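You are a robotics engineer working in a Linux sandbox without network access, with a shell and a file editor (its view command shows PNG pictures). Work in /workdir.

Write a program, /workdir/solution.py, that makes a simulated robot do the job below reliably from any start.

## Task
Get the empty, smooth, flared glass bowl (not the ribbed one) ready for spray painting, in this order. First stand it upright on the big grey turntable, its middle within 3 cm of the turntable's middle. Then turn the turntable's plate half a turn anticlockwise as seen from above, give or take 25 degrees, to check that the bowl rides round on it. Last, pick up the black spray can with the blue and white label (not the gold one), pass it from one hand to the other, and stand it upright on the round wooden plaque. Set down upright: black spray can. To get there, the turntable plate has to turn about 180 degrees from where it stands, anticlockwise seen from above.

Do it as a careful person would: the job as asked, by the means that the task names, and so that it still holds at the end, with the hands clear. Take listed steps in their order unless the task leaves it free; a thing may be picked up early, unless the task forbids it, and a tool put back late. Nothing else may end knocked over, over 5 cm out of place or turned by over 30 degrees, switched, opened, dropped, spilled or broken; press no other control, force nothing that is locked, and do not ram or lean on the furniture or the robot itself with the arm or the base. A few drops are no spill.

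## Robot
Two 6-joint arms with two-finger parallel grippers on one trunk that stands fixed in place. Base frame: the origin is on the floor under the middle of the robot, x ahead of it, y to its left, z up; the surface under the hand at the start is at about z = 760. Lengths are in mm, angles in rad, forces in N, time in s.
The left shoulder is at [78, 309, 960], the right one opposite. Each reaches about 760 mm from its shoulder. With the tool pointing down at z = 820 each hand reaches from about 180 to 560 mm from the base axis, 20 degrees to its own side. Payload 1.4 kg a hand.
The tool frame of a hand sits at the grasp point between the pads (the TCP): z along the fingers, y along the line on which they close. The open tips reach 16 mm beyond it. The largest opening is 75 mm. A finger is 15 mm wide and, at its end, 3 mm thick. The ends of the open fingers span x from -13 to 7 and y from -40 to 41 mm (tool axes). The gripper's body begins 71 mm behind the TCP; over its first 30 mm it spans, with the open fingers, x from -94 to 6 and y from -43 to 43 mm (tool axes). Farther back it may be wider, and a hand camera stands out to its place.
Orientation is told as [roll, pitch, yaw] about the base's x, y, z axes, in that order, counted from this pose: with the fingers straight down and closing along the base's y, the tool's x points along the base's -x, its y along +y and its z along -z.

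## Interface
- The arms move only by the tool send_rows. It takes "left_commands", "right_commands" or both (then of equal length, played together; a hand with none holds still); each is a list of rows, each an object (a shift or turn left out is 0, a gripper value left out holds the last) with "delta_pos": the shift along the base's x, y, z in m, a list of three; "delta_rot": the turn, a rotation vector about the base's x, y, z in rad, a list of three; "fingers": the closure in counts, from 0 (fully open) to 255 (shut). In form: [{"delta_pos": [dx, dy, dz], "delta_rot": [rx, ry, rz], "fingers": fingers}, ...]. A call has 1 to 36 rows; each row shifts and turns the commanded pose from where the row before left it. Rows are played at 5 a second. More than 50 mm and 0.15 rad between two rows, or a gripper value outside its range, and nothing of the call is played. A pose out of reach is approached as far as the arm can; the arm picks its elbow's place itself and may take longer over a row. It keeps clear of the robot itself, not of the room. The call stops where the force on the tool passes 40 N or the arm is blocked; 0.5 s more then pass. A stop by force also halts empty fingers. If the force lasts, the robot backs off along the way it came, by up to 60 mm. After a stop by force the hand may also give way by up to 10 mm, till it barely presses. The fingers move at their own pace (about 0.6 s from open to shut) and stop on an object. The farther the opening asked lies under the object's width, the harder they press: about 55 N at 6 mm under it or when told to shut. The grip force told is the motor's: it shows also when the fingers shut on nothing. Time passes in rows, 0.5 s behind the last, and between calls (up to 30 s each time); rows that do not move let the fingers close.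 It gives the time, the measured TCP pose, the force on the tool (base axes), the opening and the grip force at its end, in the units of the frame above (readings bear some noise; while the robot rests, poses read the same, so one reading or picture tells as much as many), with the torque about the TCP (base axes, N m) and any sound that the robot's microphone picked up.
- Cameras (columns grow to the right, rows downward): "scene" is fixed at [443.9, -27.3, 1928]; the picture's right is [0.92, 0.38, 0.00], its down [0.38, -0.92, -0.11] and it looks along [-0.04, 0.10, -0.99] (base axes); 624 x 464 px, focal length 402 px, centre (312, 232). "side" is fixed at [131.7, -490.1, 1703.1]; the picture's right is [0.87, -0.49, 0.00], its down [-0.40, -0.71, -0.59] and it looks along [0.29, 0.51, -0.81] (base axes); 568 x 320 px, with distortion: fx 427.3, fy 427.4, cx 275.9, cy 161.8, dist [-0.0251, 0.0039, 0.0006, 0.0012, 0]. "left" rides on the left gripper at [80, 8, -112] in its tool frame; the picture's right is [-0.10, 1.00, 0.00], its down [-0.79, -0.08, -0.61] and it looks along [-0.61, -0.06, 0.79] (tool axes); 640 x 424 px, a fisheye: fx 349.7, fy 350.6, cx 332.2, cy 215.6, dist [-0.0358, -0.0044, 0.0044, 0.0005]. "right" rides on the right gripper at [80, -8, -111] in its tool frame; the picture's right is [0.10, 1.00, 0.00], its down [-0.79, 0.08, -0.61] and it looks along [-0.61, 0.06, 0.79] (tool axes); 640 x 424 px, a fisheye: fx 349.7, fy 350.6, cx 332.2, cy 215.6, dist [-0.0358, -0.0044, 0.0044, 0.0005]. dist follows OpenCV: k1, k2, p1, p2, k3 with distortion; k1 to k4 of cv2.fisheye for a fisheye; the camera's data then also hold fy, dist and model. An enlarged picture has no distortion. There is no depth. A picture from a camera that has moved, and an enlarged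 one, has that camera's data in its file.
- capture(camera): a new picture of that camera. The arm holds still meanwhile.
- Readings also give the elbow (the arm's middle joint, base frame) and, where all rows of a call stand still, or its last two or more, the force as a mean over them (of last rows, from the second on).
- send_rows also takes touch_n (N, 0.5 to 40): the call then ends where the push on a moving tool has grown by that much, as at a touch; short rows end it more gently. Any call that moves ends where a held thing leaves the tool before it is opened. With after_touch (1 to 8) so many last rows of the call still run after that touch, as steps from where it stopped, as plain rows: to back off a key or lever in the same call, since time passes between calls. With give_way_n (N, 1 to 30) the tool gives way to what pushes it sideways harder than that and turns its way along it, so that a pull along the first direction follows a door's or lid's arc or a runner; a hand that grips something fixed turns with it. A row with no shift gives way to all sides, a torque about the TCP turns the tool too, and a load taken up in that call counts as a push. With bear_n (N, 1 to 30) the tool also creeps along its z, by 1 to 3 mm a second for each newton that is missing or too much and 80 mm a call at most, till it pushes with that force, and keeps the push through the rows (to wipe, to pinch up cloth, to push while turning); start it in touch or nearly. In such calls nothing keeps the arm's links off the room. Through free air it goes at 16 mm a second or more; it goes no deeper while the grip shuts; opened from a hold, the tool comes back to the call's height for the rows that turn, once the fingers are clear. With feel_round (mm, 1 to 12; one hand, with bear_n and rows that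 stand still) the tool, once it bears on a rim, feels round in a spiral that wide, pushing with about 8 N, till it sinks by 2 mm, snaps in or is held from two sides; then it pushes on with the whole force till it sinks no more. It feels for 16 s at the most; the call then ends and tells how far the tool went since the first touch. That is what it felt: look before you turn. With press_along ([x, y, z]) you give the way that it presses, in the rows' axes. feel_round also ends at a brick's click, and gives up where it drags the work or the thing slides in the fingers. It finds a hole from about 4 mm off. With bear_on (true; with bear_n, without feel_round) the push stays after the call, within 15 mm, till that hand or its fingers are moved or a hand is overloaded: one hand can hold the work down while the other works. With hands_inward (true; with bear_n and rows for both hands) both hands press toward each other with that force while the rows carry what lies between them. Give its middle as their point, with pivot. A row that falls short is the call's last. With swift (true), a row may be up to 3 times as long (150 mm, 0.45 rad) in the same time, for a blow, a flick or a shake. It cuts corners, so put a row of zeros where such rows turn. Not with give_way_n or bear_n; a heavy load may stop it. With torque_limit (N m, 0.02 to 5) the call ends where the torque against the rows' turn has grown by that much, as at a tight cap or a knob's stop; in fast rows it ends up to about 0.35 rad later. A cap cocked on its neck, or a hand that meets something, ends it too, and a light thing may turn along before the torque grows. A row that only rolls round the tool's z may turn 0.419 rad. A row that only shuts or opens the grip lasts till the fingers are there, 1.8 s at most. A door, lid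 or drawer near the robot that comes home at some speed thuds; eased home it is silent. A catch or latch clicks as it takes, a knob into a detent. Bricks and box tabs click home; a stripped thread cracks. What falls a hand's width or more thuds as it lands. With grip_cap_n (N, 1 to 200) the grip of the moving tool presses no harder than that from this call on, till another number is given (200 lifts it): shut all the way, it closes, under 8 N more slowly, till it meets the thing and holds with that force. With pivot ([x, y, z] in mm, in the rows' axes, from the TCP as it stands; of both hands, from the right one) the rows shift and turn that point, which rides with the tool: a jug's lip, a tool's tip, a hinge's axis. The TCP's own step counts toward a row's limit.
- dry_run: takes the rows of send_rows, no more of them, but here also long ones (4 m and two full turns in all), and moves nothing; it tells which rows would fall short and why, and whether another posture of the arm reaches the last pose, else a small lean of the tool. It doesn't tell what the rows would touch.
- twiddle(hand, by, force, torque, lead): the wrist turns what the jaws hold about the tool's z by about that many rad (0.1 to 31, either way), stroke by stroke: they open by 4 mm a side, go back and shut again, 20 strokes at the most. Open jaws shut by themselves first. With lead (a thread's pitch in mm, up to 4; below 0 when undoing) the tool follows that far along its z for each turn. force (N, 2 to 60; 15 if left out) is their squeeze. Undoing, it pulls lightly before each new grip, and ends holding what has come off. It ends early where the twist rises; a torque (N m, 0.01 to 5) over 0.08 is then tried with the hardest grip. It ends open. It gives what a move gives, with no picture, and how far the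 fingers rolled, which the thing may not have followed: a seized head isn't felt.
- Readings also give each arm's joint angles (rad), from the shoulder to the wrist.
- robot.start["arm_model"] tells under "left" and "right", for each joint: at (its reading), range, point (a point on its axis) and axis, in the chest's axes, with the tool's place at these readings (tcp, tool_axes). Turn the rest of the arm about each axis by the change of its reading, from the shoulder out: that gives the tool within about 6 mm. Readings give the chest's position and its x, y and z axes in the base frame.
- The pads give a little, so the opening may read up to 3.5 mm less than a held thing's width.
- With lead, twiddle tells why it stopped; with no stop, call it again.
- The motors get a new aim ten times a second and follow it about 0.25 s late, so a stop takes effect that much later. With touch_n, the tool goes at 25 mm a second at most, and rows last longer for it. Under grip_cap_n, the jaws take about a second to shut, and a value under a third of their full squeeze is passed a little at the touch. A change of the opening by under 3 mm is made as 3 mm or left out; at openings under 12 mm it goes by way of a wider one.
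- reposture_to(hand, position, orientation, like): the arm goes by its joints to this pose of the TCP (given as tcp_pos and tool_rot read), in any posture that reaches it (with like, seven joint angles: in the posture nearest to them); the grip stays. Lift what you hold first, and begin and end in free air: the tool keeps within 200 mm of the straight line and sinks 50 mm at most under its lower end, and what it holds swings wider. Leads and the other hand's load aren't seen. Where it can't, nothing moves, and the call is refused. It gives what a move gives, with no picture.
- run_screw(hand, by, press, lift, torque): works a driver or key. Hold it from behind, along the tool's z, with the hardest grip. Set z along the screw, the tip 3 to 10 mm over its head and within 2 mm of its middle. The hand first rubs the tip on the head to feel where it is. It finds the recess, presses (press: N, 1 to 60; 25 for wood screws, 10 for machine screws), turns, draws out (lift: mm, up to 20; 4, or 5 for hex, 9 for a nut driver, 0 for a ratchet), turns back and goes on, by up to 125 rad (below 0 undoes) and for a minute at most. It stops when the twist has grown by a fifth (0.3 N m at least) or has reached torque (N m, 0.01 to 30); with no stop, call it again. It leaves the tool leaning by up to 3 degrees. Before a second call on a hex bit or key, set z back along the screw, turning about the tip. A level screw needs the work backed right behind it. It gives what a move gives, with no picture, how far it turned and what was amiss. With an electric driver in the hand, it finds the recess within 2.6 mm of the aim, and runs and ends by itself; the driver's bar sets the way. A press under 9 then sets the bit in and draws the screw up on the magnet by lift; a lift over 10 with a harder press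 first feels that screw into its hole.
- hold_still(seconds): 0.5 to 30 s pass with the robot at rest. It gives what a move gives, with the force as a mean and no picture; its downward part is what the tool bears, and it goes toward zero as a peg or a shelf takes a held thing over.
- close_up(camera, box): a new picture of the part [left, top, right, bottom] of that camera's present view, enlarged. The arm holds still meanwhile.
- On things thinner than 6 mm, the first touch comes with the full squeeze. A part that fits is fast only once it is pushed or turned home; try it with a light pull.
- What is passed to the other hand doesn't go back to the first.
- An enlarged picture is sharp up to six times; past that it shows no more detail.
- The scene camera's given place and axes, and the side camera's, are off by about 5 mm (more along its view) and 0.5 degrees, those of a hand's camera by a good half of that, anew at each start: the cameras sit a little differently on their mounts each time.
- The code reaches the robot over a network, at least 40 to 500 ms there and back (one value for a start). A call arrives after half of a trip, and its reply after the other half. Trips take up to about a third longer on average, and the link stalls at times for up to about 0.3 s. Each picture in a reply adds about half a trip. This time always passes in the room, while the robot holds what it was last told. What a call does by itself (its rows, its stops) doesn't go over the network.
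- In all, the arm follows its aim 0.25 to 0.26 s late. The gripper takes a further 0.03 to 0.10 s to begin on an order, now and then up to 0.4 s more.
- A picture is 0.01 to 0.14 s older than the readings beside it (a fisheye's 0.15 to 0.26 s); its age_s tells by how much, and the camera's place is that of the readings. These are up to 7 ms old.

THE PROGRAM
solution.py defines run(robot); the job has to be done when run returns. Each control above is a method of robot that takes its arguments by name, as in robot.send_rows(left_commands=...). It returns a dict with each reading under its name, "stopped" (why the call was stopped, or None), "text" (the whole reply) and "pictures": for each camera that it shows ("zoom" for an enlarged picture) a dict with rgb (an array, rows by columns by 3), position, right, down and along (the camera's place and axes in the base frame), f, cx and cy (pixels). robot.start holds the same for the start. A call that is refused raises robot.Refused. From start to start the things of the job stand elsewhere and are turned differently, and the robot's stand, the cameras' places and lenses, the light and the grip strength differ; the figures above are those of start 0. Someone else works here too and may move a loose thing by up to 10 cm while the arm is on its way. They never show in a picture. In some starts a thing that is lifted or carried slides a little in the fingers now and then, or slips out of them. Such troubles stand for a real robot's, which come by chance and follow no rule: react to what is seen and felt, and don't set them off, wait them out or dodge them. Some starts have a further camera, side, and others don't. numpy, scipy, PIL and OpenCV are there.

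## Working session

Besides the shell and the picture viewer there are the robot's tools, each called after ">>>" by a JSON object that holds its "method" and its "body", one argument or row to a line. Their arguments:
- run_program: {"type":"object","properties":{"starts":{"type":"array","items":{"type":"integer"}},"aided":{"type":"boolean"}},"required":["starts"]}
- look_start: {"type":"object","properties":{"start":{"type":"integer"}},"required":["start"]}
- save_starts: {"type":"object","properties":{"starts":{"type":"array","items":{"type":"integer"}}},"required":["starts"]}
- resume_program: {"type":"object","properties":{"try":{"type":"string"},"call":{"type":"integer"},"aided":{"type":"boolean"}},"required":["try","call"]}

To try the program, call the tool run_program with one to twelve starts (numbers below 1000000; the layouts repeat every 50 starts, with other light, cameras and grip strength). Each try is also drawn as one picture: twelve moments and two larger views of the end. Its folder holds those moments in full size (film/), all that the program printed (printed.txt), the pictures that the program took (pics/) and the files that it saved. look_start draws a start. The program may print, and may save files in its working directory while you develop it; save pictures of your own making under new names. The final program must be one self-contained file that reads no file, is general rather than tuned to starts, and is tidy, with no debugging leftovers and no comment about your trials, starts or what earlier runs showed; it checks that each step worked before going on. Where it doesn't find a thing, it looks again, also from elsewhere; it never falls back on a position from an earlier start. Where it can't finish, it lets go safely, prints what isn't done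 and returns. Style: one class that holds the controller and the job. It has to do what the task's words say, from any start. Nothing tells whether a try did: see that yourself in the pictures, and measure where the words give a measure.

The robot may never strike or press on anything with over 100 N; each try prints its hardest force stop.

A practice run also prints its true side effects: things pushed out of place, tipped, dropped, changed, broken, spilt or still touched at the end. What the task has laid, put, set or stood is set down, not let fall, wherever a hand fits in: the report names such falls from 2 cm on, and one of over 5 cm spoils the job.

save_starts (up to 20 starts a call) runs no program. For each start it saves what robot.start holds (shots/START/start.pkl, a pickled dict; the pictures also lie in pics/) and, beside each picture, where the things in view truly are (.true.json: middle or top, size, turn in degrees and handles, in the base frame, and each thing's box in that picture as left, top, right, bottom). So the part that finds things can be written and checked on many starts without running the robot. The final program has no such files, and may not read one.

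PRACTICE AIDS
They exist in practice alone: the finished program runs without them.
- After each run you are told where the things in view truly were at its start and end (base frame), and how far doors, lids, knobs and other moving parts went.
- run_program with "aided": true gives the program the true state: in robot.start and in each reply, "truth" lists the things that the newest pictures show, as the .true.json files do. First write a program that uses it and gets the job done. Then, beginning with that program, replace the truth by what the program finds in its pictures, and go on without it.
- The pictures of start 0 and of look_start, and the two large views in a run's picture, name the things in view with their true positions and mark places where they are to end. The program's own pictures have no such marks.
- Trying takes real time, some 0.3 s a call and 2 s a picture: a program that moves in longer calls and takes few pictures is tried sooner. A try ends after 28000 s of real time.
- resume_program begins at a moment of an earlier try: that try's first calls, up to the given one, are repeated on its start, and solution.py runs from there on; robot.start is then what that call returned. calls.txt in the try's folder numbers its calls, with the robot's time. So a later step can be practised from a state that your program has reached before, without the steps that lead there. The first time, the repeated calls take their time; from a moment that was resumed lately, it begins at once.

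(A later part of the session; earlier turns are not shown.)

>>> {"method": "run_program", "body": {
  "starts": [88,89,80,57,55,63,104,112,117,136],
  "aided": true
}}

```text
start 88: the program ran to its end; ended at 363 s after 190 calls; force stops 0; side effects: none; picture: runs/023_start88/film.png
truly, at the start (base frame, mm): flared bowl middle [688.0, 1.0, 807.0], turned 127.0 degrees; turntable top [556.0, -191.0, 786.0], turned -135.0 degrees; turntable plate middle [556.0, -191.0, 782.0], turned to 0.0 degrees (shut 0.0, open 360.0); black spray paint can middle [759.0, 299.0, 873.0], turned -23.0 degrees; round wooden plaque middle [376.0, -13.0, 766.0], turned -44.0 degrees; sanding block middle [255.0, -375.0, 775.0], turned -60.0 degrees; outlet switch middle [397.0, -412.0, 798.0], turned to 14.0 degrees (shut -14.0, open 14.0); art brush middle [233.0, -445.0, 764.0], turned -47.0 degrees; glue gun plug middle [453.0, -467.0, 801.0], turned -135.0 degrees; art brush middle [209.0, -470.0, 764.0], turned -43.0 degrees
truly, at the end (base frame, mm): flared bowl middle [561.0, -192.0, 833.0], turned -61.0 degrees; turntable top [556.0, -191.0, 786.0], turned 38.0 degrees; turntable plate middle [556.0, -191.0, 782.0], turned to 173.3 degrees (shut 0.0, open 360.0); black spray paint can middle [379.0, -11.0, 885.0], turned -74.0 degrees; round wooden plaque middle [376.0, -13.0, 766.0], turned -44.0 degrees; brush pot middle [226.0, -594.0, 809.0], turned -135.0 degrees; art brush middle [209.0, -470.0, 764.0], turned -43.0 degrees; art brush middle [233.0, -445.0, 764.0], turned -47.0 degrees; desk fan vanes middle [466.0, -685.0, 1025.0], turned to 0.0 degrees (shut 0.0, open 180.0); sanding block middle [255.0, -375.0, 775.0], turned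 -60.0 degrees; lid middle [149.0, -926.0, 979.0], turned -125.0 degrees; outlet switch middle [397.0, -412.0, 798.0], turned to 14.0 degrees (shut -14.0, open 14.0); glue gun plug middle [453.0, -467.0, 801.0], turned -135.0 degrees; wood stain tin middle [149.0, -926.0, 918.0], turned -125.0 degrees; desk fan middle [459.0, -726.0, 959.0], turned 170.0 degrees
truly, parts that move: turntable plate turns from 0 (shut) to 360 (open) degrees: 0 at the start, -0.4 to 173.4 on the way, 173.3 at the end; outlet switch turns from -14 (shut) to 14 (open) degrees: 14 at the start, 14 to 14 on the way, 14 at the end; desk fan vanes turns from 0 (shut) to 180 (open) degrees: 0 at the start, 0 to 0 on the way, 0 at the end; loaded glue stick slides from 0 (shut) to 100 (open) mm: 30 at the start, 30 to 30 on the way, 30 at the end; glue gun trigger turns from 0 (shut) to 18 (open) degrees: -0 at the start, -0 to -0 on the way, -0 at the end; wire stand turns from 0 (shut) to 60 (open) degrees: -0 at the start, -0 to -0 on the way, -0 at the end; desk fan speed dial turns from 0 (shut) to 120 (open) degrees: 0 at the start, 0 to 0 on the way, 0 at the end; black can trigger turns from 0 (shut) to 17 (open) degrees: -0 at the start, -0 to -0 on the way, -0 at the end
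Done.

start 89: the program ran to its end; ended at 371 s after 201 calls; force stops 0; side effects: none; picture: runs/023_start89/film.png
truly, at the start (base frame, mm): flared bowl middle [744.0, -58.0, 807.0], turned -156.0 degrees; turntable top [556.0, -262.0, 786.0], turned -135.0 degrees; turntable plate middle [556.0, -262.0, 782.0], turned to 0.0 degrees (shut 0.0, open 360.0); black spray paint can middle [565.0, 241.0, 873.0], turned 113.0 degrees; round wooden plaque middle [386.0, -21.0, 766.0], turned 171.0 degrees; black can trigger middle [577.0, 213.0, 960.0], turned to -0.0 degrees (shut 0.0, open 17.0); sanding block middle [255.0, -445.0, 775.0], turned -60.0 degrees; outlet switch middle [397.0, -482.0, 798.0], turned to 14.0 degrees (shut -14.0, open 14.0)
truly, at the end (base frame, mm): flared bowl middle [562.0, -261.0, 833.0], turned 10.0 degrees; turntable top [556.0, -262.0, 786.0], turned 45.0 degrees; turntable plate middle [556.0, -262.0, 782.0], turned to 180.4 degrees (shut 0.0, open 360.0); black spray paint can middle [387.0, -15.0, 885.0], turned 89.0 degrees; round wooden plaque middle [386.0, -21.0, 766.0], turned 171.0 degrees; brush pot middle [226.0, -665.0, 809.0], turned -135.0 degrees; art brush middle [209.0, -541.0, 764.0], turned -43.0 degrees; art brush middle [233.0, -516.0, 764.0], turned -47.0 degrees; sanding block middle [255.0, -445.0, 775.0], turned -60.0 degrees; desk fan vanes middle [466.0, -756.0, 1025.0], turned to 0.0 degrees (shut 0.0, open 180.0); outlet switch middle [397.0, -482.0, 798.0], turned to 14.0 degrees (shut -14.0, open 14.0); glue gun plug middle [453.0, -537.0, 801.0], turned -135.0 degrees
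truly, parts that move: turntable plate turns from 0 (shut) to 360 (open) degrees: 0 at the start, -0.9 to 180.6 on the way, 180.4 at the end; black can trigger turns from 0 (shut) to 17 (open) degrees: -0 at the start, -0 to -0 on the way, -0 at the end; outlet switch turns from -14 (shut) to 14 (open) degrees: 14 at the start, 14 to 14 on the way, 14 at the end; desk fan vanes turns from 0 (shut) to 180 (open) degrees: 0 at the start, 0 to 0 on the way, 0 at the end; loaded glue stick slides from 0 (shut) to 100 (open) mm: 30 at the start, 30 to 30 on the way, 30 at the end; glue gun trigger turns from 0 (shut) to 18 (open) degrees: -0 at the start, -0 to -0 on the way, -0 at the end; wire stand turns from 0 (shut) to 60 (open) degrees: -0 at the start, -0 to -0 on the way, -0 at the end; desk fan speed dial turns from 0 (shut) to 120 (open) degrees: 0 at the start, 0 to 0 on the way, 0 at the end
Done.

start 80: the program ran to its end; ended at 489 s after 262 calls; force stops 0; side effects: none; picture: runs/023_start80/film.png
truly, at the start (base frame, mm): flared bowl middle [586.0, 167.0, 807.0], turned 109.0 degrees; turntable top [628.0, -142.0, 786.0], turned -90.0 degrees; turntable plate middle [628.0, -142.0, 782.0], turned to 0.0 degrees (shut 0.0, open 360.0); black spray paint can middle [403.0, 289.0, 873.0], turned -11.0 degrees; round wooden plaque middle [421.0, -46.0, 766.0], turned 87.0 degrees; black can trigger middle [373.0, 295.0, 960.0], turned to -0.0 degrees (shut 0.0, open 17.0); ribbed bowl middle [638.0, 402.0, 804.0], turned -90.0 degrees
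truly, at the end (base frame, mm): flared bowl middle [627.0, -140.0, 833.0], turned -69.0 degrees; turntable top [628.0, -142.0, 786.0], turned 93.0 degrees; turntable plate middle [628.0, -142.0, 782.0], turned to 183.3 degrees (shut 0.0, open 360.0); black spray paint can middle [419.0, -52.0, 885.0], turned -5.0 degrees; round wooden plaque middle [422.0, -47.0, 766.0], turned 87.0 degrees
truly, parts that move: turntable plate turns from 0 (shut) to 360 (open) degrees: 0 at the start, -1.6 to 183.3 on the way, 183.3 at the end; black can trigger turns from 0 (shut) to 17 (open) degrees: -0 at the start, -0 to -0 on the way, -0 at the end; outlet switch turns from -14 (shut) to 14 (open) degrees: 14 at the start, 14 to 14 on the way, 14 at the end; wire stand turns from 0 (shut) to 60 (open) degrees: -0 at the start, -0 to -0 on the way, -0 at the end; glue gun trigger turns from 0 (shut) to 18 (open) degrees: -0 at the start, -0 to -0 on the way, -0 at the end; loaded glue stick slides from 0 (shut) to 100 (open) mm: 30 at the start, 30 to 30 on the way, 30 at the end
Done.

start 57: the program ran to its end; ended at 400 s after 207 calls; force stops 0; side effects: none; picture: runs/023_start57/film.png
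truly, at the start (base frame, mm): flared bowl middle [526.0, 142.0, 807.0], turned 172.0 degrees; turntable top [528.0, -142.0, 786.0], turned -90.0 degrees; turntable plate middle [528.0, -142.0, 782.0], turned to 0.0 degrees (shut 0.0, open 360.0); black spray paint can middle [212.0, 146.0, 873.0], turned -15.0 degrees; round wooden plaque middle [298.0, -115.0, 766.0], turned -36.0 degrees; black can trigger middle [182.0, 154.0, 960.0], turned to -0.0 degrees (shut 0.0, open 17.0); ribbed bowl middle [538.0, 402.0, 804.0], turned -90.0 degrees; bag of wooden balls middle [546.0, 422.0, 776.0], its own corners [[480.0, 380.0, 774.0], [543.0, 345.0, 770.0], [607.0, 453.0, 802.0], [543.0, 489.0, 805.0]], 86% lying open; sanding block middle [445.0, -485.0, 775.0], turned -15.0 degrees; outlet switch middle [572.0, -410.0, 798.0], turned to 14.0 degrees (shut -14.0, open 14.0)
truly, at the end (base frame, mm): flared bowl middle [529.0, -138.0, 833.0], turned -6.0 degrees; turntable top [528.0, -142.0, 786.0], turned 90.0 degrees; turntable plate middle [528.0, -142.0, 782.0], turned to 179.7 degrees (shut 0.0, open 360.0); black spray paint can middle [299.0, -122.0, 885.0], turned -72.0 degrees; round wooden plaque middle [298.0, -115.0, 766.0], turned -36.0 degrees
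truly, parts that move: turntable plate turns from 0 (shut) to 360 (open) degrees: 0 at the start, -2.3 to 179.7 on the way, 179.7 at the end; black can trigger turns from 0 (shut) to 17 (open) degrees: -0 at the start, -0 to -0 on the way, -0 at the end; outlet switch turns from -14 (shut) to 14 (open) degrees: 14 at the start, 14 to 14 on the way, 14 at the end; wire stand turns from 0 (shut) to 60 (open) degrees: -0 at the start, -0 to -0 on the way, -0 at the end; glue gun trigger turns from 0 (shut) to 18 (open) degrees: -0 at the start, -0 to -0 on the way, -0 at the end; loaded glue stick slides from 0 (shut) to 100 (open) mm: 30 at the start, 30 to 30 on the way, 30 at the end; desk fan vanes turns from 0 (shut) to 180 (open) degrees: 0 at the start, 0 to 0 on the way, 0 at the end
Done.

start 55: the program ran to its end; ended at 445 s after 241 calls; force stops 0; side effects: none; picture: runs/023_start55/film.png
truly, at the start (base frame, mm): flared bowl middle [726.0, -56.0, 807.0], turned 149.0 degrees; turntable top [556.0, -191.0, 786.0], turned -135.0 degrees; turntable plate middle [556.0, -191.0, 782.0], turned to 0.0 degrees (shut 0.0, open 360.0); black spray paint can middle [551.0, 271.0, 873.0], turned 36.0 degrees; round wooden plaque middle [343.0, -47.0, 766.0], turned 117.0 degrees; sanding block middle [255.0, -375.0, 775.0], turned -60.0 degrees; black can trigger middle [526.0, 253.0, 960.0], turned to -0.0 degrees (shut 0.0, open 17.0); outlet switch middle [397.0, -412.0, 798.0], turned to 14.0 degrees (shut -14.0, open 14.0); art brush middle [233.0, -445.0, 764.0], turned -47.0 degrees; glue gun plug middle [453.0, -467.0, 801.0], turned -135.0 degrees; art brush middle [209.0, -470.0, 764.0], turned -43.0 degrees
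truly, at the end (base frame, mm): flared bowl middle [565.0, -191.0, 833.0], turned -47.0 degrees; turntable top [556.0, -191.0, 786.0], turned 36.0 degrees; turntable plate middle [556.0, -191.0, 782.0], turned to 170.9 degrees (shut 0.0, open 360.0); black spray paint can middle [339.0, -45.0, 885.0], turned -59.0 degrees; round wooden plaque middle [343.0, -48.0, 766.0], turned 117.0 degrees; brush pot middle [226.0, -594.0, 809.0], turned -135.0 degrees; art brush middle [209.0, -470.0, 764.0], turned -43.0 degrees; art brush middle [233.0, -445.0, 764.0], turned -47.0 degrees; desk fan vanes middle [466.0, -685.0, 1025.0], turned to 0.0 degrees (shut 0.0, open 180.0); sanding block middle [255.0, -375.0, 775.0], turned -60.0 degrees; lid middle [149.0, -926.0, 979.0], turned -125.0 degrees; outlet switch middle [397.0, -412.0, 798.0], turned to 14.0 degrees (shut -14.0, open 14.0); glue gun plug middle [453.0, -467.0, 801.0], turned -135.0 degrees; wood stain tin middle [149.0, -926.0, 918.0], turned -125.0 degrees; desk fan middle [459.0, -726.0, 959.0], turned 170.0 degrees
truly, parts that move: turntable plate turns from 0 (shut) to 360 (open) degrees: 0 at the start, -0.8 to 170.9 on the way, 170.9 at the end; black can trigger turns from 0 (shut) to 17 (open) degrees: -0 at the start, -0 to -0 on the way, -0 at the end; outlet switch turns from -14 (shut) to 14 (open) degrees: 14 at the start, 14 to 14 on the way, 14 at the end; desk fan vanes turns from 0 (shut) to 180 (open) degrees: 0 at the start, 0 to 0 on the way, 0 at the end; desk fan speed dial turns from 0 (shut) to 120 (open) degrees: 0 at the start, 0 to 0 on the way, 0 at the end; wire stand turns from 0 (shut) to 60 (open) degrees: -0 at the start, -0 to -0 on the way, -0 at the end; glue gun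 trigger turns from 0 (shut) to 18 (open) degrees: -0 at the start, -0 to -0 on the way, -0 at the end; loaded glue stick slides from 0 (shut) to 100 (open) mm: 30 at the start, 30 to 30 on the way, 30 at the end
Setback: the right arm was stopped: stopped in row 11 (right hand): the arm was blocked; the commanded pose is now the measured one.
Setback: the right arm was stopped: stopped in row 2 (right hand): the arm was blocked; the commanded pose is now the measured one.
Done.

start 63: the program ran to its end; ended at 458 s after 203 calls; force stops 0; side effects: none; picture: runs/023_start63/film.png
truly, at the start (base frame, mm): flared bowl middle [723.0, 8.0, 807.0], turned -136.0 degrees; turntable top [556.0, -191.0, 786.0], turned -135.0 degrees; turntable plate middle [556.0, -191.0, 782.0], turned to 0.0 degrees (shut 0.0, open 360.0); black spray paint can middle [646.0, 178.0, 873.0], turned -20.0 degrees; round wooden plaque middle [472.0, 188.0, 766.0], turned -130.0 degrees; sanding block middle [255.0, -375.0, 775.0], turned -60.0 degrees; outlet switch middle [397.0, -412.0, 798.0], turned to 14.0 degrees (shut -14.0, open 14.0); black can trigger middle [617.0, 188.0, 960.0], turned to -0.0 degrees (shut 0.0, open 17.0); art brush middle [233.0, -445.0, 764.0], turned -47.0 degrees; glue gun plug middle [453.0, -467.0, 801.0], turned -135.0 degrees; art brush middle [209.0, -470.0, 764.0], turned -43.0 degrees
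truly, at the end (base frame, mm): flared bowl middle [560.0, -189.0, 833.0], turned 46.0 degrees; turntable top [556.0, -191.0, 786.0], turned 47.0 degrees; turntable plate middle [556.0, -191.0, 782.0], turned to 182.0 degrees (shut 0.0, open 360.0); black spray paint can middle [469.0, 181.0, 885.0], turned -75.0 degrees; round wooden plaque middle [472.0, 188.0, 766.0], turned -130.0 degrees; brush pot middle [226.0, -594.0, 809.0], turned -135.0 degrees; art brush middle [209.0, -470.0, 764.0], turned -43.0 degrees; art brush middle [233.0, -445.0, 764.0], turned -47.0 degrees; desk fan vanes middle [466.0, -685.0, 1025.0], turned to 0.0 degrees (shut 0.0, open 180.0); sanding block middle [255.0, -375.0, 775.0], turned -60.0 degrees; lid middle [149.0, -926.0, 979.0], turned -125.0 degrees; outlet switch middle [397.0, -412.0, 798.0], turned to 14.0 degrees (shut -14.0, open 14.0); glue gun plug middle [453.0, -467.0, 801.0], turned -135.0 degrees; desk fan middle [459.0, -726.0, 959.0], turned 170.0 degrees; wood stain tin middle [149.0, -926.0, 918.0], turned -125.0 degrees
truly, parts that move: turntable plate turns from 0 (shut) to 360 (open) degrees: 0 at the start, -1.6 to 183.8 on the way, 182 at the end; outlet switch turns from -14 (shut) to 14 (open) degrees: 14 at the start, 14 to 14 on the way, 14 at the end; black can trigger turns from 0 (shut) to 17 (open) degrees: -0 at the start, -0 to -0 on the way, -0 at the end; desk fan vanes turns from 0 (shut) to 180 (open) degrees: 0 at the start, 0 to 0 on the way, 0 at the end; loaded glue stick slides from 0 (shut) to 100 (open) mm: 30 at the start, 30 to 30 on the way, 30 at the end; glue gun trigger turns from 0 (shut) to 18 (open) degrees: -0 at the start, -0 to -0 on the way, -0 at the end; wire stand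 turns from 0 (shut) to 60 (open) degrees: -0 at the start, -0 to -0 on the way, -0 at the end; desk fan speed dial turns from 0 (shut) to 120 (open) degrees: 0 at the start, 0 to 0 on the way, 0 at the end
Done.

start 104: the program ran to its end; ended at 855 s after 328 calls; force stops 0; side effects: black paint tipped; picture: runs/023_start104/film.png
truly, at the start (base frame, mm): flared bowl middle [544.0, -306.0, 807.0], turned -145.0 degrees; turntable top [344.0, -544.0, 786.0], turned -135.0 degrees; turntable plate middle [344.0, -544.0, 782.0], turned to 0.0 degrees (shut 0.0, open 360.0); black spray paint can middle [313.0, -96.0, 873.0], turned 40.0 degrees; round wooden plaque middle [173.0, -243.0, 766.0], turned 158.0 degrees; black can trigger middle [289.0, -116.0, 960.0], turned to -0.0 degrees (shut 0.0, open 17.0)
truly, at the end (base frame, mm): flared bowl middle [355.0, -551.0, 833.0], turned 37.0 degrees; turntable top [344.0, -547.0, 786.0], turned 45.0 degrees; turntable plate middle [344.0, -547.0, 782.0], turned to 179.8 degrees (shut 0.0, open 360.0); black spray paint can middle [358.0, -359.0, 793.0], turned -82.0 degrees; round wooden plaque middle [155.0, -220.0, 766.0], turned 159.0 degrees; outlet switch middle [185.0, -765.0, 798.0], turned to 14.0 degrees (shut -14.0, open 14.0); sanding block middle [42.0, -728.0, 775.0], turned -60.0 degrees; black can trigger middle [268.0, -342.0, 782.0], turned to -0.0 degrees (shut 0.0, open 17.0); glue gun plug middle [240.0, -820.0, 801.0], turned -135.0 degrees
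truly, parts that move: turntable plate turns from 0 (shut) to 360 (open) degrees: 0 at the start, -1.6 to 179.8 on the way, 179.8 at the end; black can trigger turns from 0 (shut) to 17 (open) degrees: -0 at the start, -0 to -0 on the way, -0 at the end; outlet switch turns from -14 (shut) to 14 (open) degrees: 14 at the start, 14 to 14 on the way, 14 at the end; wire stand turns from 0 (shut) to 60 (open) degrees: -0 at the start, -0 to -0 on the way, -0 at the end; loaded glue stick slides from 0 (shut) to 100 (open) mm: 30 at the start, 30 to 30 on the way, 30 at the end; glue gun trigger turns from 0 (shut) to 18 (open) degrees: -0 at the start, -0 to -0 on the way, -0 at the end
Setback: the right arm was stopped: stopped in row 7 (right hand): the held thing left the tool; the commanded pose is now the measured one.
Setback: the can is nowhere to be seen.
Setback: the can is nowhere to be seen.
Setback: the can is nowhere to be seen.
Setback: the can is nowhere to be seen.
Not done: the can is not passed over and stood on the plaque.

start 112: the program ran to its end; ended at 377 s after 200 calls; force stops 0; side effects: none; picture: runs/023_start112/film.png
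truly, at the start (base frame, mm): flared bowl middle [453.0, -327.0, 807.0], turned 143.0 degrees; turntable top [273.0, -474.0, 786.0], turned -135.0 degrees; turntable plate middle [273.0, -474.0, 782.0], turned to 0.0 degrees (shut 0.0, open 360.0); black spray paint can middle [412.0, 1.0, 873.0], turned -78.0 degrees; round wooden plaque middle [250.0, -211.0, 766.0], turned 142.0 degrees; painting turntable middle [273.0, -474.0, 768.0], turned -135.0 degrees; black can trigger middle [405.0, 32.0, 960.0], turned to -0.0 degrees (shut 0.0, open 17.0); loaded glue stick middle [542.0, -564.0, 852.0], slid to 30.0 (shut 0.0, open 100.0); glue gun middle [542.0, -537.0, 790.0], turned -90.0 degrees; wire stand middle [542.0, -511.0, 775.0], turned to -0.0 degrees (shut 0.0, open 60.0); sheet of paper middle [565.0, -480.0, 762.0], its own corners [[625.0, -368.0, 775.0], [487.0, -377.0, 760.0], [501.0, -592.0, 760.0], [637.0, -584.0, 777.0]], 100% lying open; outlet switch middle [114.0, -695.0, 798.0], turned to 14.0 degrees (shut -14.0, open 14.0)
truly, at the end (base frame, mm): flared bowl middle [269.0, -474.0, 833.0], turned -79.0 degrees; turntable top [273.0, -474.0, 786.0], turned 48.0 degrees; turntable plate middle [273.0, -474.0, 782.0], turned to 182.8 degrees (shut 0.0, open 360.0); black spray paint can middle [252.0, -208.0, 885.0], turned -104.0 degrees; round wooden plaque middle [250.0, -211.0, 766.0], turned 142.0 degrees; outlet switch middle [114.0, -695.0, 798.0], turned to 14.0 degrees (shut -14.0, open 14.0); glue gun plug middle [170.0, -750.0, 801.0], turned -135.0 degrees; sanding block middle [-28.0, -658.0, 775.0], turned -60.0 degrees; black can trigger middle [259.0, -178.0, 972.0], turned to -0.0 degrees (shut 0.0, open 17.0); art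 brush middle [-49.0, -728.0, 764.0], turned -47.0 degrees; desk fan vanes middle [183.0, -968.0, 1025.0], turned to 0.0 degrees (shut 0.0, open 180.0); art brush middle [-74.0, -753.0, 764.0], turned -43.0 degrees
truly, parts that move: turntable plate turns from 0 (shut) to 360 (open) degrees: 0 at the start, -1.8 to 183.4 on the way, 182.8 at the end; black can trigger turns from 0 (shut) to 17 (open) degrees: -0 at the start, -0 to -0 on the way, -0 at the end; loaded glue stick slides from 0 (shut) to 100 (open) mm: 30 at the start, 30 to 30 on the way, 30 at the end; wire stand turns from 0 (shut) to 60 (open) degrees: -0 at the start, -0 to -0 on the way, -0 at the end; outlet switch turns from -14 (shut) to 14 (open) degrees: 14 at the start, 14 to 14 on the way, 14 at the end; desk fan vanes turns from 0 (shut) to 180 (open) degrees: 0 at the start, 0 to 0 on the way, 0 at the end; glue gun trigger turns from 0 (shut) to 18 (open) degrees: -0 at the start, -0 to -0 on the way, -0 at the end; desk fan speed dial turns from 0 (shut) to 120 (open) degrees: 0 at the start, 0 to 0 on the way, 0 at the end
Done.

start 117: the program ran to its end; ended at 415 s after 201 calls; force stops 0; side effects: none; picture: runs/023_start117/film.png
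truly, at the start (base frame, mm): flared bowl middle [624.0, -119.0, 807.0], turned 146.0 degrees; turntable top [414.0, -332.0, 786.0], turned -135.0 degrees; turntable plate middle [414.0, -332.0, 782.0], turned to 0.0 degrees (shut 0.0, open 360.0); black spray paint can middle [465.0, 178.0, 873.0], turned -54.0 degrees; round wooden plaque middle [414.0, -39.0, 766.0], turned 37.0 degrees; black can trigger middle [447.0, 203.0, 960.0], turned to -0.0 degrees (shut 0.0, open 17.0); painting turntable middle [414.0, -332.0, 768.0], turned -135.0 degrees; outlet switch middle [256.0, -553.0, 798.0], turned to 14.0 degrees (shut -14.0, open 14.0); sanding block middle [113.0, -516.0, 775.0], turned -60.0 degrees; glue gun plug middle [311.0, -608.0, 801.0], turned -135.0 degrees; loaded glue stick middle [683.0, -422.0, 852.0], slid to 30.0 (shut 0.0, open 100.0); glue gun middle [683.0, -396.0, 790.0], turned -90.0 degrees
truly, at the end (base frame, mm): flared bowl middle [413.0, -330.0, 833.0], turned -31.0 degrees; turntable top [414.0, -332.0, 786.0], turned 46.0 degrees; turntable plate middle [414.0, -332.0, 782.0], turned to 180.7 degrees (shut 0.0, open 360.0); black spray paint can middle [413.0, -27.0, 885.0], turned -77.0 degrees; round wooden plaque middle [414.0, -39.0, 766.0], turned 37.0 degrees; outlet switch middle [256.0, -553.0, 798.0], turned to 14.0 degrees (shut -14.0, open 14.0); sanding block middle [113.0, -516.0, 775.0], turned -60.0 degrees; art brush middle [92.0, -587.0, 764.0], turned -47.0 degrees; glue gun plug middle [311.0, -608.0, 801.0], turned -135.0 degrees; desk fan vanes middle [325.0, -826.0, 1025.0], turned to 0.0 degrees (shut 0.0, open 180.0); art brush middle [67.0, -612.0, 764.0], turned -43.0 degrees; brush pot middle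 [85.0, -735.0, 809.0], turned -135.0 degrees; desk fan speed dial middle [330.0, -798.0, 807.0], turned to 0.0 degrees (shut 0.0, open 120.0); desk fan middle [318.0, -867.0, 959.0], turned 170.0 degrees
truly, parts that move: turntable plate turns from 0 (shut) to 360 (open) degrees: 0 at the start, -3 to 182 on the way, 180.7 at the end; black can trigger turns from 0 (shut) to 17 (open) degrees: -0 at the start, -0 to -0 on the way, -0 at the end; outlet switch turns from -14 (shut) to 14 (open) degrees: 14 at the start, 14 to 14 on the way, 14 at the end; loaded glue stick slides from 0 (shut) to 100 (open) mm: 30 at the start, 30 to 30 on the way, 30 at the end; desk fan vanes turns from 0 (shut) to 180 (open) degrees: 0 at the start, 0 to 0 on the way, 0 at the end; desk fan speed dial turns from 0 (shut) to 120 (open) degrees: 0 at the start, 0 to 0 on the way, 0 at the end; glue gun trigger turns from 0 (shut) to 18 (open) degrees: -0 at the start, -0 to -0 on the way, -0 at the end; wire stand turns from 0 (shut) to 60 (open) degrees: -0 at the start, -0 to -0 on the way, -0 at the end
Done.

start 136: the program ran to its end; ended at 378 s after 208 calls; force stops 0; side effects: none; picture: runs/023_start136/film.png
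truly, at the start (base frame, mm): flared bowl middle [687.0, -21.0, 807.0], turned -147.0 degrees; turntable top [556.0, -191.0, 786.0], turned -135.0 degrees; turntable plate middle [556.0, -191.0, 782.0], turned to 0.0 degrees (shut 0.0, open 360.0); black spray paint can middle [515.0, 226.0, 873.0], turned 156.0 degrees; round wooden plaque middle [408.0, 33.0, 766.0], turned -108.0 degrees; black can trigger middle [543.0, 214.0, 960.0], turned to -0.0 degrees (shut 0.0, open 17.0); sanding block middle [255.0, -375.0, 775.0], turned -60.0 degrees; outlet switch middle [397.0, -412.0, 798.0], turned to 14.0 degrees (shut -14.0, open 14.0); art brush middle [233.0, -445.0, 764.0], turned -47.0 degrees
truly, at the end (base frame, mm): flared bowl middle [561.0, -188.0, 833.0], turned 40.0 degrees; turntable top [556.0, -191.0, 786.0], turned 45.0 degrees; turntable plate middle [556.0, -191.0, 782.0], turned to 179.9 degrees (shut 0.0, open 360.0); black spray paint can middle [420.0, 25.0, 885.0], turned 68.0 degrees; round wooden plaque middle [408.0, 33.0, 766.0], turned -108.0 degrees; brush pot middle [226.0, -594.0, 809.0], turned -135.0 degrees; art brush middle [209.0, -470.0, 764.0], turned -43.0 degrees; art brush middle [233.0, -445.0, 764.0], turned -47.0 degrees; desk fan vanes middle [466.0, -685.0, 1025.0], turned to 0.0 degrees (shut 0.0, open 180.0); sanding block middle [255.0, -375.0, 775.0], turned -60.0 degrees; lid middle [148.0, -926.0, 979.0], turned -125.0 degrees; outlet switch middle [397.0, -412.0, 798.0], turned to 14.0 degrees (shut -14.0, open 14.0); glue gun plug middle [453.0, -467.0, 801.0], turned -135.0 degrees; wood stain tin middle [148.0, -926.0, 918.0], turned -125.0 degrees
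truly, parts that move: turntable plate turns from 0 (shut) to 360 (open) degrees: 0 at the start, 0 to 179.9 on the way, 179.9 at the end; black can trigger turns from 0 (shut) to 17 (open) degrees: -0 at the start, -0 to -0 on the way, -0 at the end; outlet switch turns from -14 (shut) to 14 (open) degrees: 14 at the start, 14 to 14 on the way, 14 at the end; desk fan vanes turns from 0 (shut) to 180 (open) degrees: 0 at the start, 0 to 0 on the way, 0 at the end; loaded glue stick slides from 0 (shut) to 100 (open) mm: 30 at the start, 30 to 30 on the way, 30 at the end; glue gun trigger turns from 0 (shut) to 18 (open) degrees: -0 at the start, -0 to -0 on the way, -0 at the end; wire stand turns from 0 (shut) to 60 (open) degrees: -0 at the start, -0 to -0 on the way, -0 at the end; desk fan speed dial turns from 0 (shut) to 120 (open) degrees: 0 at the start, 0 to 0 on the way, 0 at the end
Done.
```

```bash
cd /workdir/runs; grep -B42 -A8 -m1 'SAY Setback' 023_start104/log.txt | cut -c1-185; grep -E 'INSPECT (bowl|plate)' 023_start104/log.txt | cut -c1-110 | tail -12
```

```text
#127 t252   l 30r  at [ 363.   -2. 1004.] miss [-0.6  0.9  0. ] [ 0.2 -0.8 -0.2] B0.0/0.8 F [-2.  0.  1.] w 74.9  
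#128 t255   l 10r  at [355. -48. 909.] moved [ -7.9 -46.1 -94.2] [18.3 46.1 10.2] B0.0/0.4 F [0. 0. 2.] w 74.9  
#130 t256 SIGHT left can sup 0.77 change [ 0.7  3.2 -5.1] [-0.  -0.7  0.1] err [-8.9 -4.1 -8.9] [ 0.5 -4.8 -1.3] | vs true [1.9 0.4 0.5] tilt 0.0/0 z760.0 dyaw -0
#131 t257   l 1r  at [352. -51. 911.] miss [-1.2 -0.1 -3.5] [0.7 1.1 0.1] B0.0/0.7 F [-6.  1. -0.] w 74.9  
#132 t260   l 8r  at [338. -66. 905.] miss [-1.   2.5 -0.3] [ 0.2  0.3 -0.1] B0.0/0.3 F [-1.  2. -1.] w 74.9  
#134 t260 SIGHT left can sup 0.77 change [-0.5 -0.4 -0.4] [0.1 0.1 0.1] err [-8.9 -5.4 -8.8] [ 0.4 -4.7 -1. ] | vs true [1.9 0.4 0.5] tilt 0.0/0 z760.0 dyaw -0
#135 t262   l 1r  at [340. -69. 906.] miss [ 0.4 -1.1  0.2] [-0.1 -0.3  0.1] B0.0/0.6 F [-4.  1.  0.] w 74.9  
#136 t264   l 10r  at [319. -94. 890.] miss [-0.  -0.3 -2. ] [-0.  -0.1  0.1] B0.0/0.5 F [ 6. -1. -2.] w 74.9  
#138 t265 SIGHT left can sup 0.79 change [-0.5  0.4 -0.4] [0.1 0.3 0.1] err [-8.  -6.8 -7.6] [ 0.3 -4.4 -0.3] | vs true [1.9 0.4 0.5] tilt 0.0/0 z760.0 dyaw -0
#139 t268   l 5r f255 at [317. -93. 890.] moved [-1.4  1.2 -0.1] [ 0.3  0.1 -0.2] B0.0/0.7 F [-2.  2.  0.] w 65.1  
#139 t268 LIFT left
#140 t269   l 5r  at [318. -94. 892.] miss [ 0.4 -0.5  1.3] [-0.3  0.3 -0. ] B5.5/5.7 F [ 6. -1. -6.] w 65.1  
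#141 t272   l 10r  at [318. -94. 919.] miss [ 1.1 -0.8 -1.4] [0.2 0.8 0.4] B5.5/4.9 F [-1.  1. -6.] w 65.1  
#143 t273 LOAD left can sup 0.87 change [ 2.7  4.3 -0.1] [ 0.9 -1.5 -0.1] | vs true [3.3 1.9 1.2] tilt 1.3/1 z787.0 dyaw -0
#143 t273 BRING left [314.9 -95.6 760. ]z[ 0.  0. 10.]
#144 t274   l 2r  at [316. -97. 917.] miss [ 0.7 -0.1 -0.3] [-0.3  0.3 -0. ] B5.5/4.5 F [ 6. -2. -7.] w 65.1  
#146 t275 LOAD left can sup 0.80 change [ 2.3  1.3 -0. ] [ 0.4 -0.8 -0. ] | vs true [4.2 2.4 1. ] tilt 1.6/1 z788.0 dyaw -0
#146 t275 TAKE right can [ -2.6   0.  217.5]z[ 5.   0.  -8.7]
#147 t277   r 5r f0 at [ 122. -539. 1114.] moved [0.8 0.4 0.1] [ 0. -0.  0.] B0.0/-0.4 F [-0. -1.  0.] w 74.9  
#148 t283   r 25r  at [ 284. -122. 1059.] miss [-1.9 -1.8 -4.2] [-0.6  0.8 -0.3] B0.0/1.1 F [ 1. -0.  1.] w 74.9  
#150 t284 SIGHT right can sup 0.73 change [-4.  -1.6 -2. ] [-0.1 -1.  -0.5] err [-0.3 -5.8 -6.8] [ 0.7  1.9 -4.7] | vs true [4.2 2.4 1. ] tilt 1.6/1 z788.0 dyaw -0
#151 t286   r 2r  at [ 290. -118. 1063.] miss [ 0.1  0.4 -2. ] [ 0. -0.  0.] B0.0/-0.5 F [-3. -1. -3.] w 74.9  
#152 t288   r 8r  at [ 298. -109. 1047.] miss [-0.5 -0.2  2.4] [0.1 0.1 0. ] B0.0/0.9 F [ 0. -0.  2.] w 74.9  
#154 t289 SIGHT right can sup 0.78 change [-0.5  0.3  0.8] [-0.  -0.3 -0.4] err [-0.8 -5.4 -5.8] [ 0.6  1.7 -5.1] | vs true [5.2 2.4 1. ] tilt 1.6/1 z788.0 dyaw -0
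#155 t290   r 1r  at [ 299. -109. 1043.] miss [0.2 0.4 0. ] [ 0.1 -0.  -0.1] B0.0/0.8 F [-0.  1.  2.] w 74.9  
#156 t293   r 10r  at [ 312.  -96. 1013.] miss [-0.8  0.8  0.6] [-0.1  0.1  0. ] B0.0/1.1 F [ 0. -1.  2.] w 74.9  
#158 t294 SIGHT right can sup 0.71 change [ 0.9 -0.4  0.4] [ 0.2 -0.2 -0.1] err [ 0.2 -5.8 -5.1] [ 0.8  1.6 -5.2] | vs true [5.2 2.4 1. ] tilt 1.6/1 z788.0 dyaw -0
#159 t296   r 5r f255 at [ 311.  -95. 1013.] moved [-0.1  0.1 -0.2] [-0.1  0.  -0. ] B0.0/1.2 F [ 1. -0.  2.] w 37.4  
#160 t298   l 5r  at [315. -98. 917.] miss [ 0.1 -0.2 -0.6] [ 0.2 -0.   0.2] B2.8/2.0 F [ 4. -0. -5.] w 65.1  
#161 t299   r 5r  at [ 312.  -96. 1013.] miss [ 1.1 -0.4  0.6] [ 0.2 -0.1 -0.1] B5.5/6.2 F [ 0. -0. -1.] w 37.4  
#162 t301   l 5r  at [316. -98. 916.] miss [ 0.2  0.1 -0.5] [ 0.2 -0.1  0.1] B0.0/-0.5 F [ 4. -1. -2.] w 65.1  
#163 t303   l 5r f0 at [316. -98. 917.] moved [0.  0.  0.2] [ 0.1  0.  -0.1] B0.0/-0.3 F [ 3. -1. -2.] w 74.9  
#164 t304   l 5r  at [315. -98. 917.] miss [-0.1  0.   0.1] [-0.  -0.   0.1] B0.0/-0.3 F [ 3. -0. -2.] w 74.9  
#165 t307   l 12r  at [344. -51. 937.] miss [-1.7 -0.3 -2.3] [ 0.7 -0.1 -0.4] B0.0/0.9 F [-4. -0.  1.] w 74.9  
#166 t315   l 30r  at [ 360.  332. 1154.] miss [ 1.1 -2.  -0.6] [ 0.1 -0.2 -0.3] B0.0/-0.8 F [2. 1. 2.] w 74.9  
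#167 t319   l 19r  at [ 150.  521. 1102.] moved [-210.2  188.2  -52.7] [ 3.2 20.3 71.8] B0.0/0.9 F [-0.  1.  2.] w 74.9  
#169 t320 LOAD right can sup 0.90 change [0.3 1.  0.5] [ 0.3 -0.3 -0. ] | vs true [6.5 2.4 1.3] tilt 2.0/1 z786.0 dyaw -0
#170 t322   r 2r  at [ 314.  -92. 1010.] miss [ 0.4 -0.8 -2.2] [ 0.2 -0.2 -0.2] B5.5/4.1 F [-3. -3. -7.] w 37.4  
#170 t322 DELIVER right plaque
#172 t322 INSPECT plaque sup 0.83 at [ 176.3 -244.1  760. ] | vs true [ 3.3 -1.1 -0. ] tilt 0.0/0 z760.0
#172 t322 BRING right [ 204.3 -244.1  772. ]z[ 0.  0. 10.]
#173 t324   r 12r  at [ 291. -125. 1028.] miss [33.5 42.  10. ] [ 2.2 -2.7  0.1] B0.0/-8.5 F [ 1.  2. -0.] w 0.0 the right arm was stopped: stopped in row 7 (right hand): the held thing
#173 t324 SAY Setback: the right arm was stopped: stopped in row 7 (right hand): the held thing left the tool; the commanded pose is now the measured one.
#174 t326   r 5r f0 at [ 291. -125. 1028.] moved [-0.1  0.2  0.1] [-0.1 -0.1  0.1] B0.0/-0.0 F [-0.  0. -0.] w 74.9  
#175 t328   r 5r  at [ 291. -125. 1028.] miss [0. 0. 0.] [0. 0. 0.] B0.0/-0.0 F [-1. -0.  0.] w 74.9  
#176 t331   r 12r  at [ 268. -148. 1077.] miss [ 0.7 -0.1 -1.5] [ 0.  -0.  -0.1] B0.0/-0.7 F [-2.  2. -2.] w 74.9  
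#177 t336   r 23r  at [ 128. -542. 1112.] miss [ 1.7 -2.5 -0.4] [0.2 0.3 0.1] B0.0/-0.6 F [ 1.  2. -2.] w 74.9  
#177 t336 SURVEY
#179 t336 INSPECT plate sup 0.92 at [ 349.6 -546.1  786. ] | vs true [5.6 0.9 0. ] tilt 0.0/None z0
#180 t336 INSPECT plaque sup 0.47 at [ 163. -227.  760.] | vs true [ 8. -7. -0.] tilt 0.0/0 z760.0
#181 t336 INSPECT plaque sup 0.76 at [ 158.8 -220.9  760. ] | vs true [ 3.8 -0.9 -0. ] tilt 0.0/0 z760.0
#105 t202 INSPECT plate sup 0.92 at [ 348.8 -543.8  786. ] | vs true [4.8 0.2 0. ] tilt 0.0/None z0
#107 t202 INSPECT bowl sup 0.79 at [ 354.1 -555.2  786. ] | vs true [5.1 0.8 0. ] tilt 0.0/0 z786.0
#122 t238 INSPECT plate sup 0.93 at [ 348.9 -543.8  786. ] | vs true [4.9 0.2 0. ] tilt 0.0/None z0
#124 t238 INSPECT bowl sup 0.80 at [ 359.2 -550.1  786. ] | vs true [4.2 0.9 0. ] tilt 0.0/0 z786.0
#179 t336 INSPECT plate sup 0.92 at [ 349.6 -546.1  786. ] | vs true [5.6 0.9 0. ] tilt 0.0/None z0
#182 t336 INSPECT bowl sup 0.80 at [ 359.4 -550.8  786. ] | vs true [4.4 0.2 0. ] tilt 0.0/0 z786.0
#217 t462 INSPECT plate sup 0.93 at [ 349.6 -546.1  786. ] | vs true [5.6 0.9 0. ] tilt 0.0/None z0
#219 t462 INSPECT bowl sup 0.81 at [ 359.5 -550.7  786. ] | vs true [4.5 0.3 0. ] tilt 0.0/0 z786.0
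#252 t584 INSPECT plate sup 0.93 at [ 349.6 -546.2  786. ] | vs true [5.6 0.8 0. ] tilt 0.0/None z0
#254 t584 INSPECT bowl sup 0.81 at [ 359.4 -550.7  786. ] | vs true [4.4 0.3 0. ] tilt 0.0/0 z786.0
#291 t717 INSPECT plate sup 0.94 at [ 349.7 -546.2  786. ] | vs true [5.7 0.8 0. ] tilt 0.0/None z0
#293 t717 INSPECT bowl sup 0.80 at [ 359.4 -550.8  786. ] | vs true [4.4 0.2 0. ] tilt 0.0/0 z786.0
```

View /workdir/runs/023_start104/film.png

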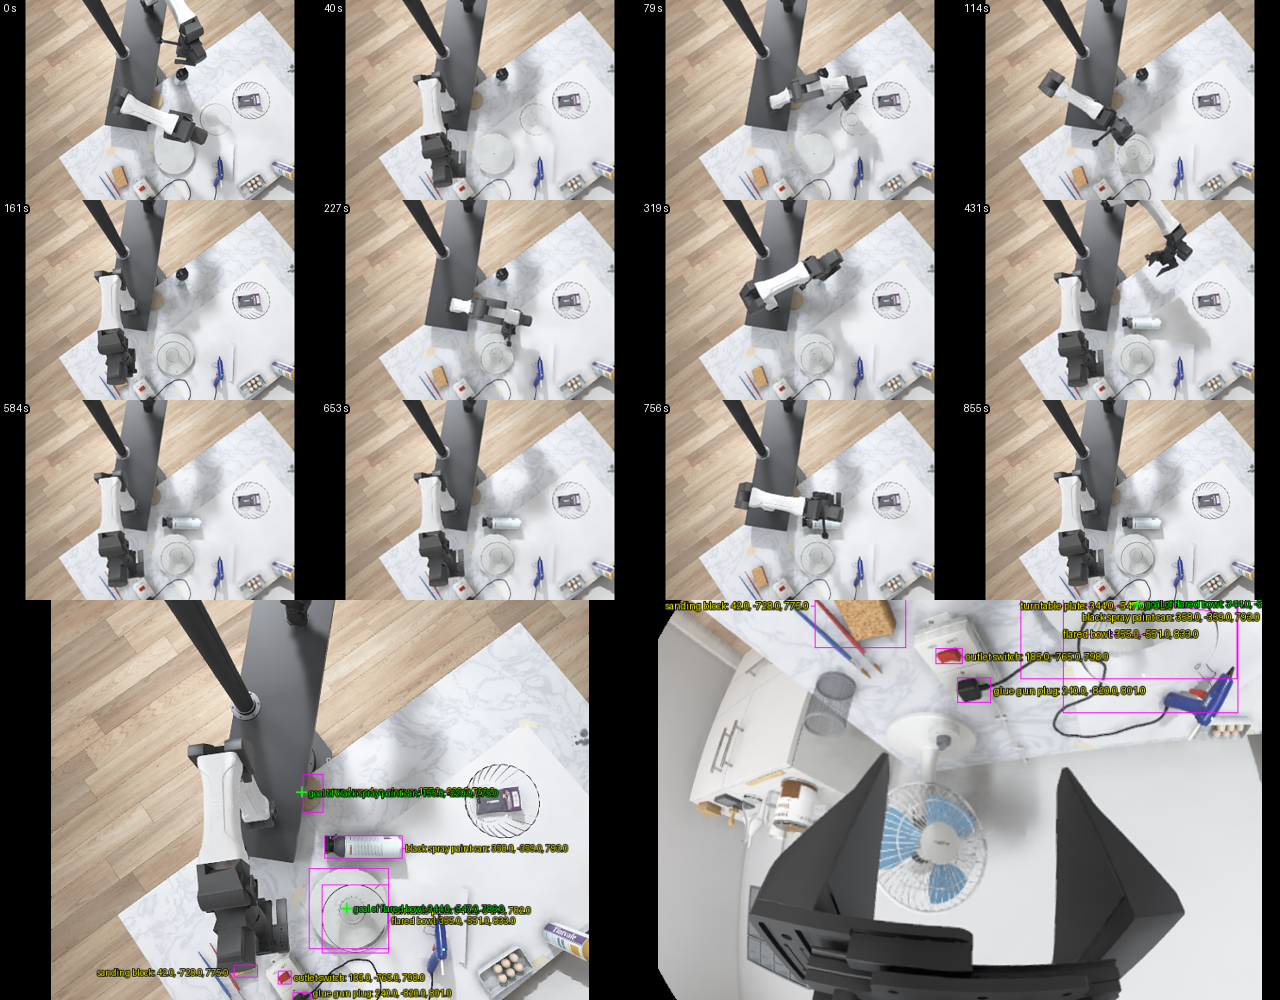

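```bash
cd /workdir && ls dev dev/src && wc -l dev/src/*.py && cp -r dev/src dev/src_023 && ls
```

```text
dev:
build.py
e1.py
e2.py
e3.py
e4.py
ed.py
h_collect.py
h_lead.py
h_probe.py
hook.py
lib.py
mont.py
p2.py
p3.py
p4.py
probe_base.py
replay.py
src
src_015
src_018
src_020
src_021
st1.py
st2.py
st3.py
st4.py
summary.py
t1.py
t10.py
t11.py
t12.py
t13.py
t14.py
t15.py
t16.py
t17.py
t17b.py
t18.py
t19.py
t2.py
t20.py
t21.py
t22.py
t23.py
t24.py
t25.py
t26.py
t27.py
t28.py
t29.py
t3.py
t30.py
t31.py
t32.py
t33.py
t34.py
t35.py
t36.py
t37.py
t38.py
t39.py
t4.py
t5.py
t6.py
t7.py
t8.py
t9.py
vis.py

dev/src:
00_head.py
10_kin.py
20_move.py
30_vision.py
40_scene.py
45_survey.py
50_plan.py
60_job.py
  158 dev/src/00_head.py
  271 dev/src/10_kin.py
  130 dev/src/20_move.py
  255 dev/src/30_vision.py
  103 dev/src/40_scene.py
   79 dev/src/45_survey.py
  184 dev/src/50_plan.py
  300 dev/src/60_job.py
 1480 total
dev
pics
runs
shots
solution.py
start0
tmp
```

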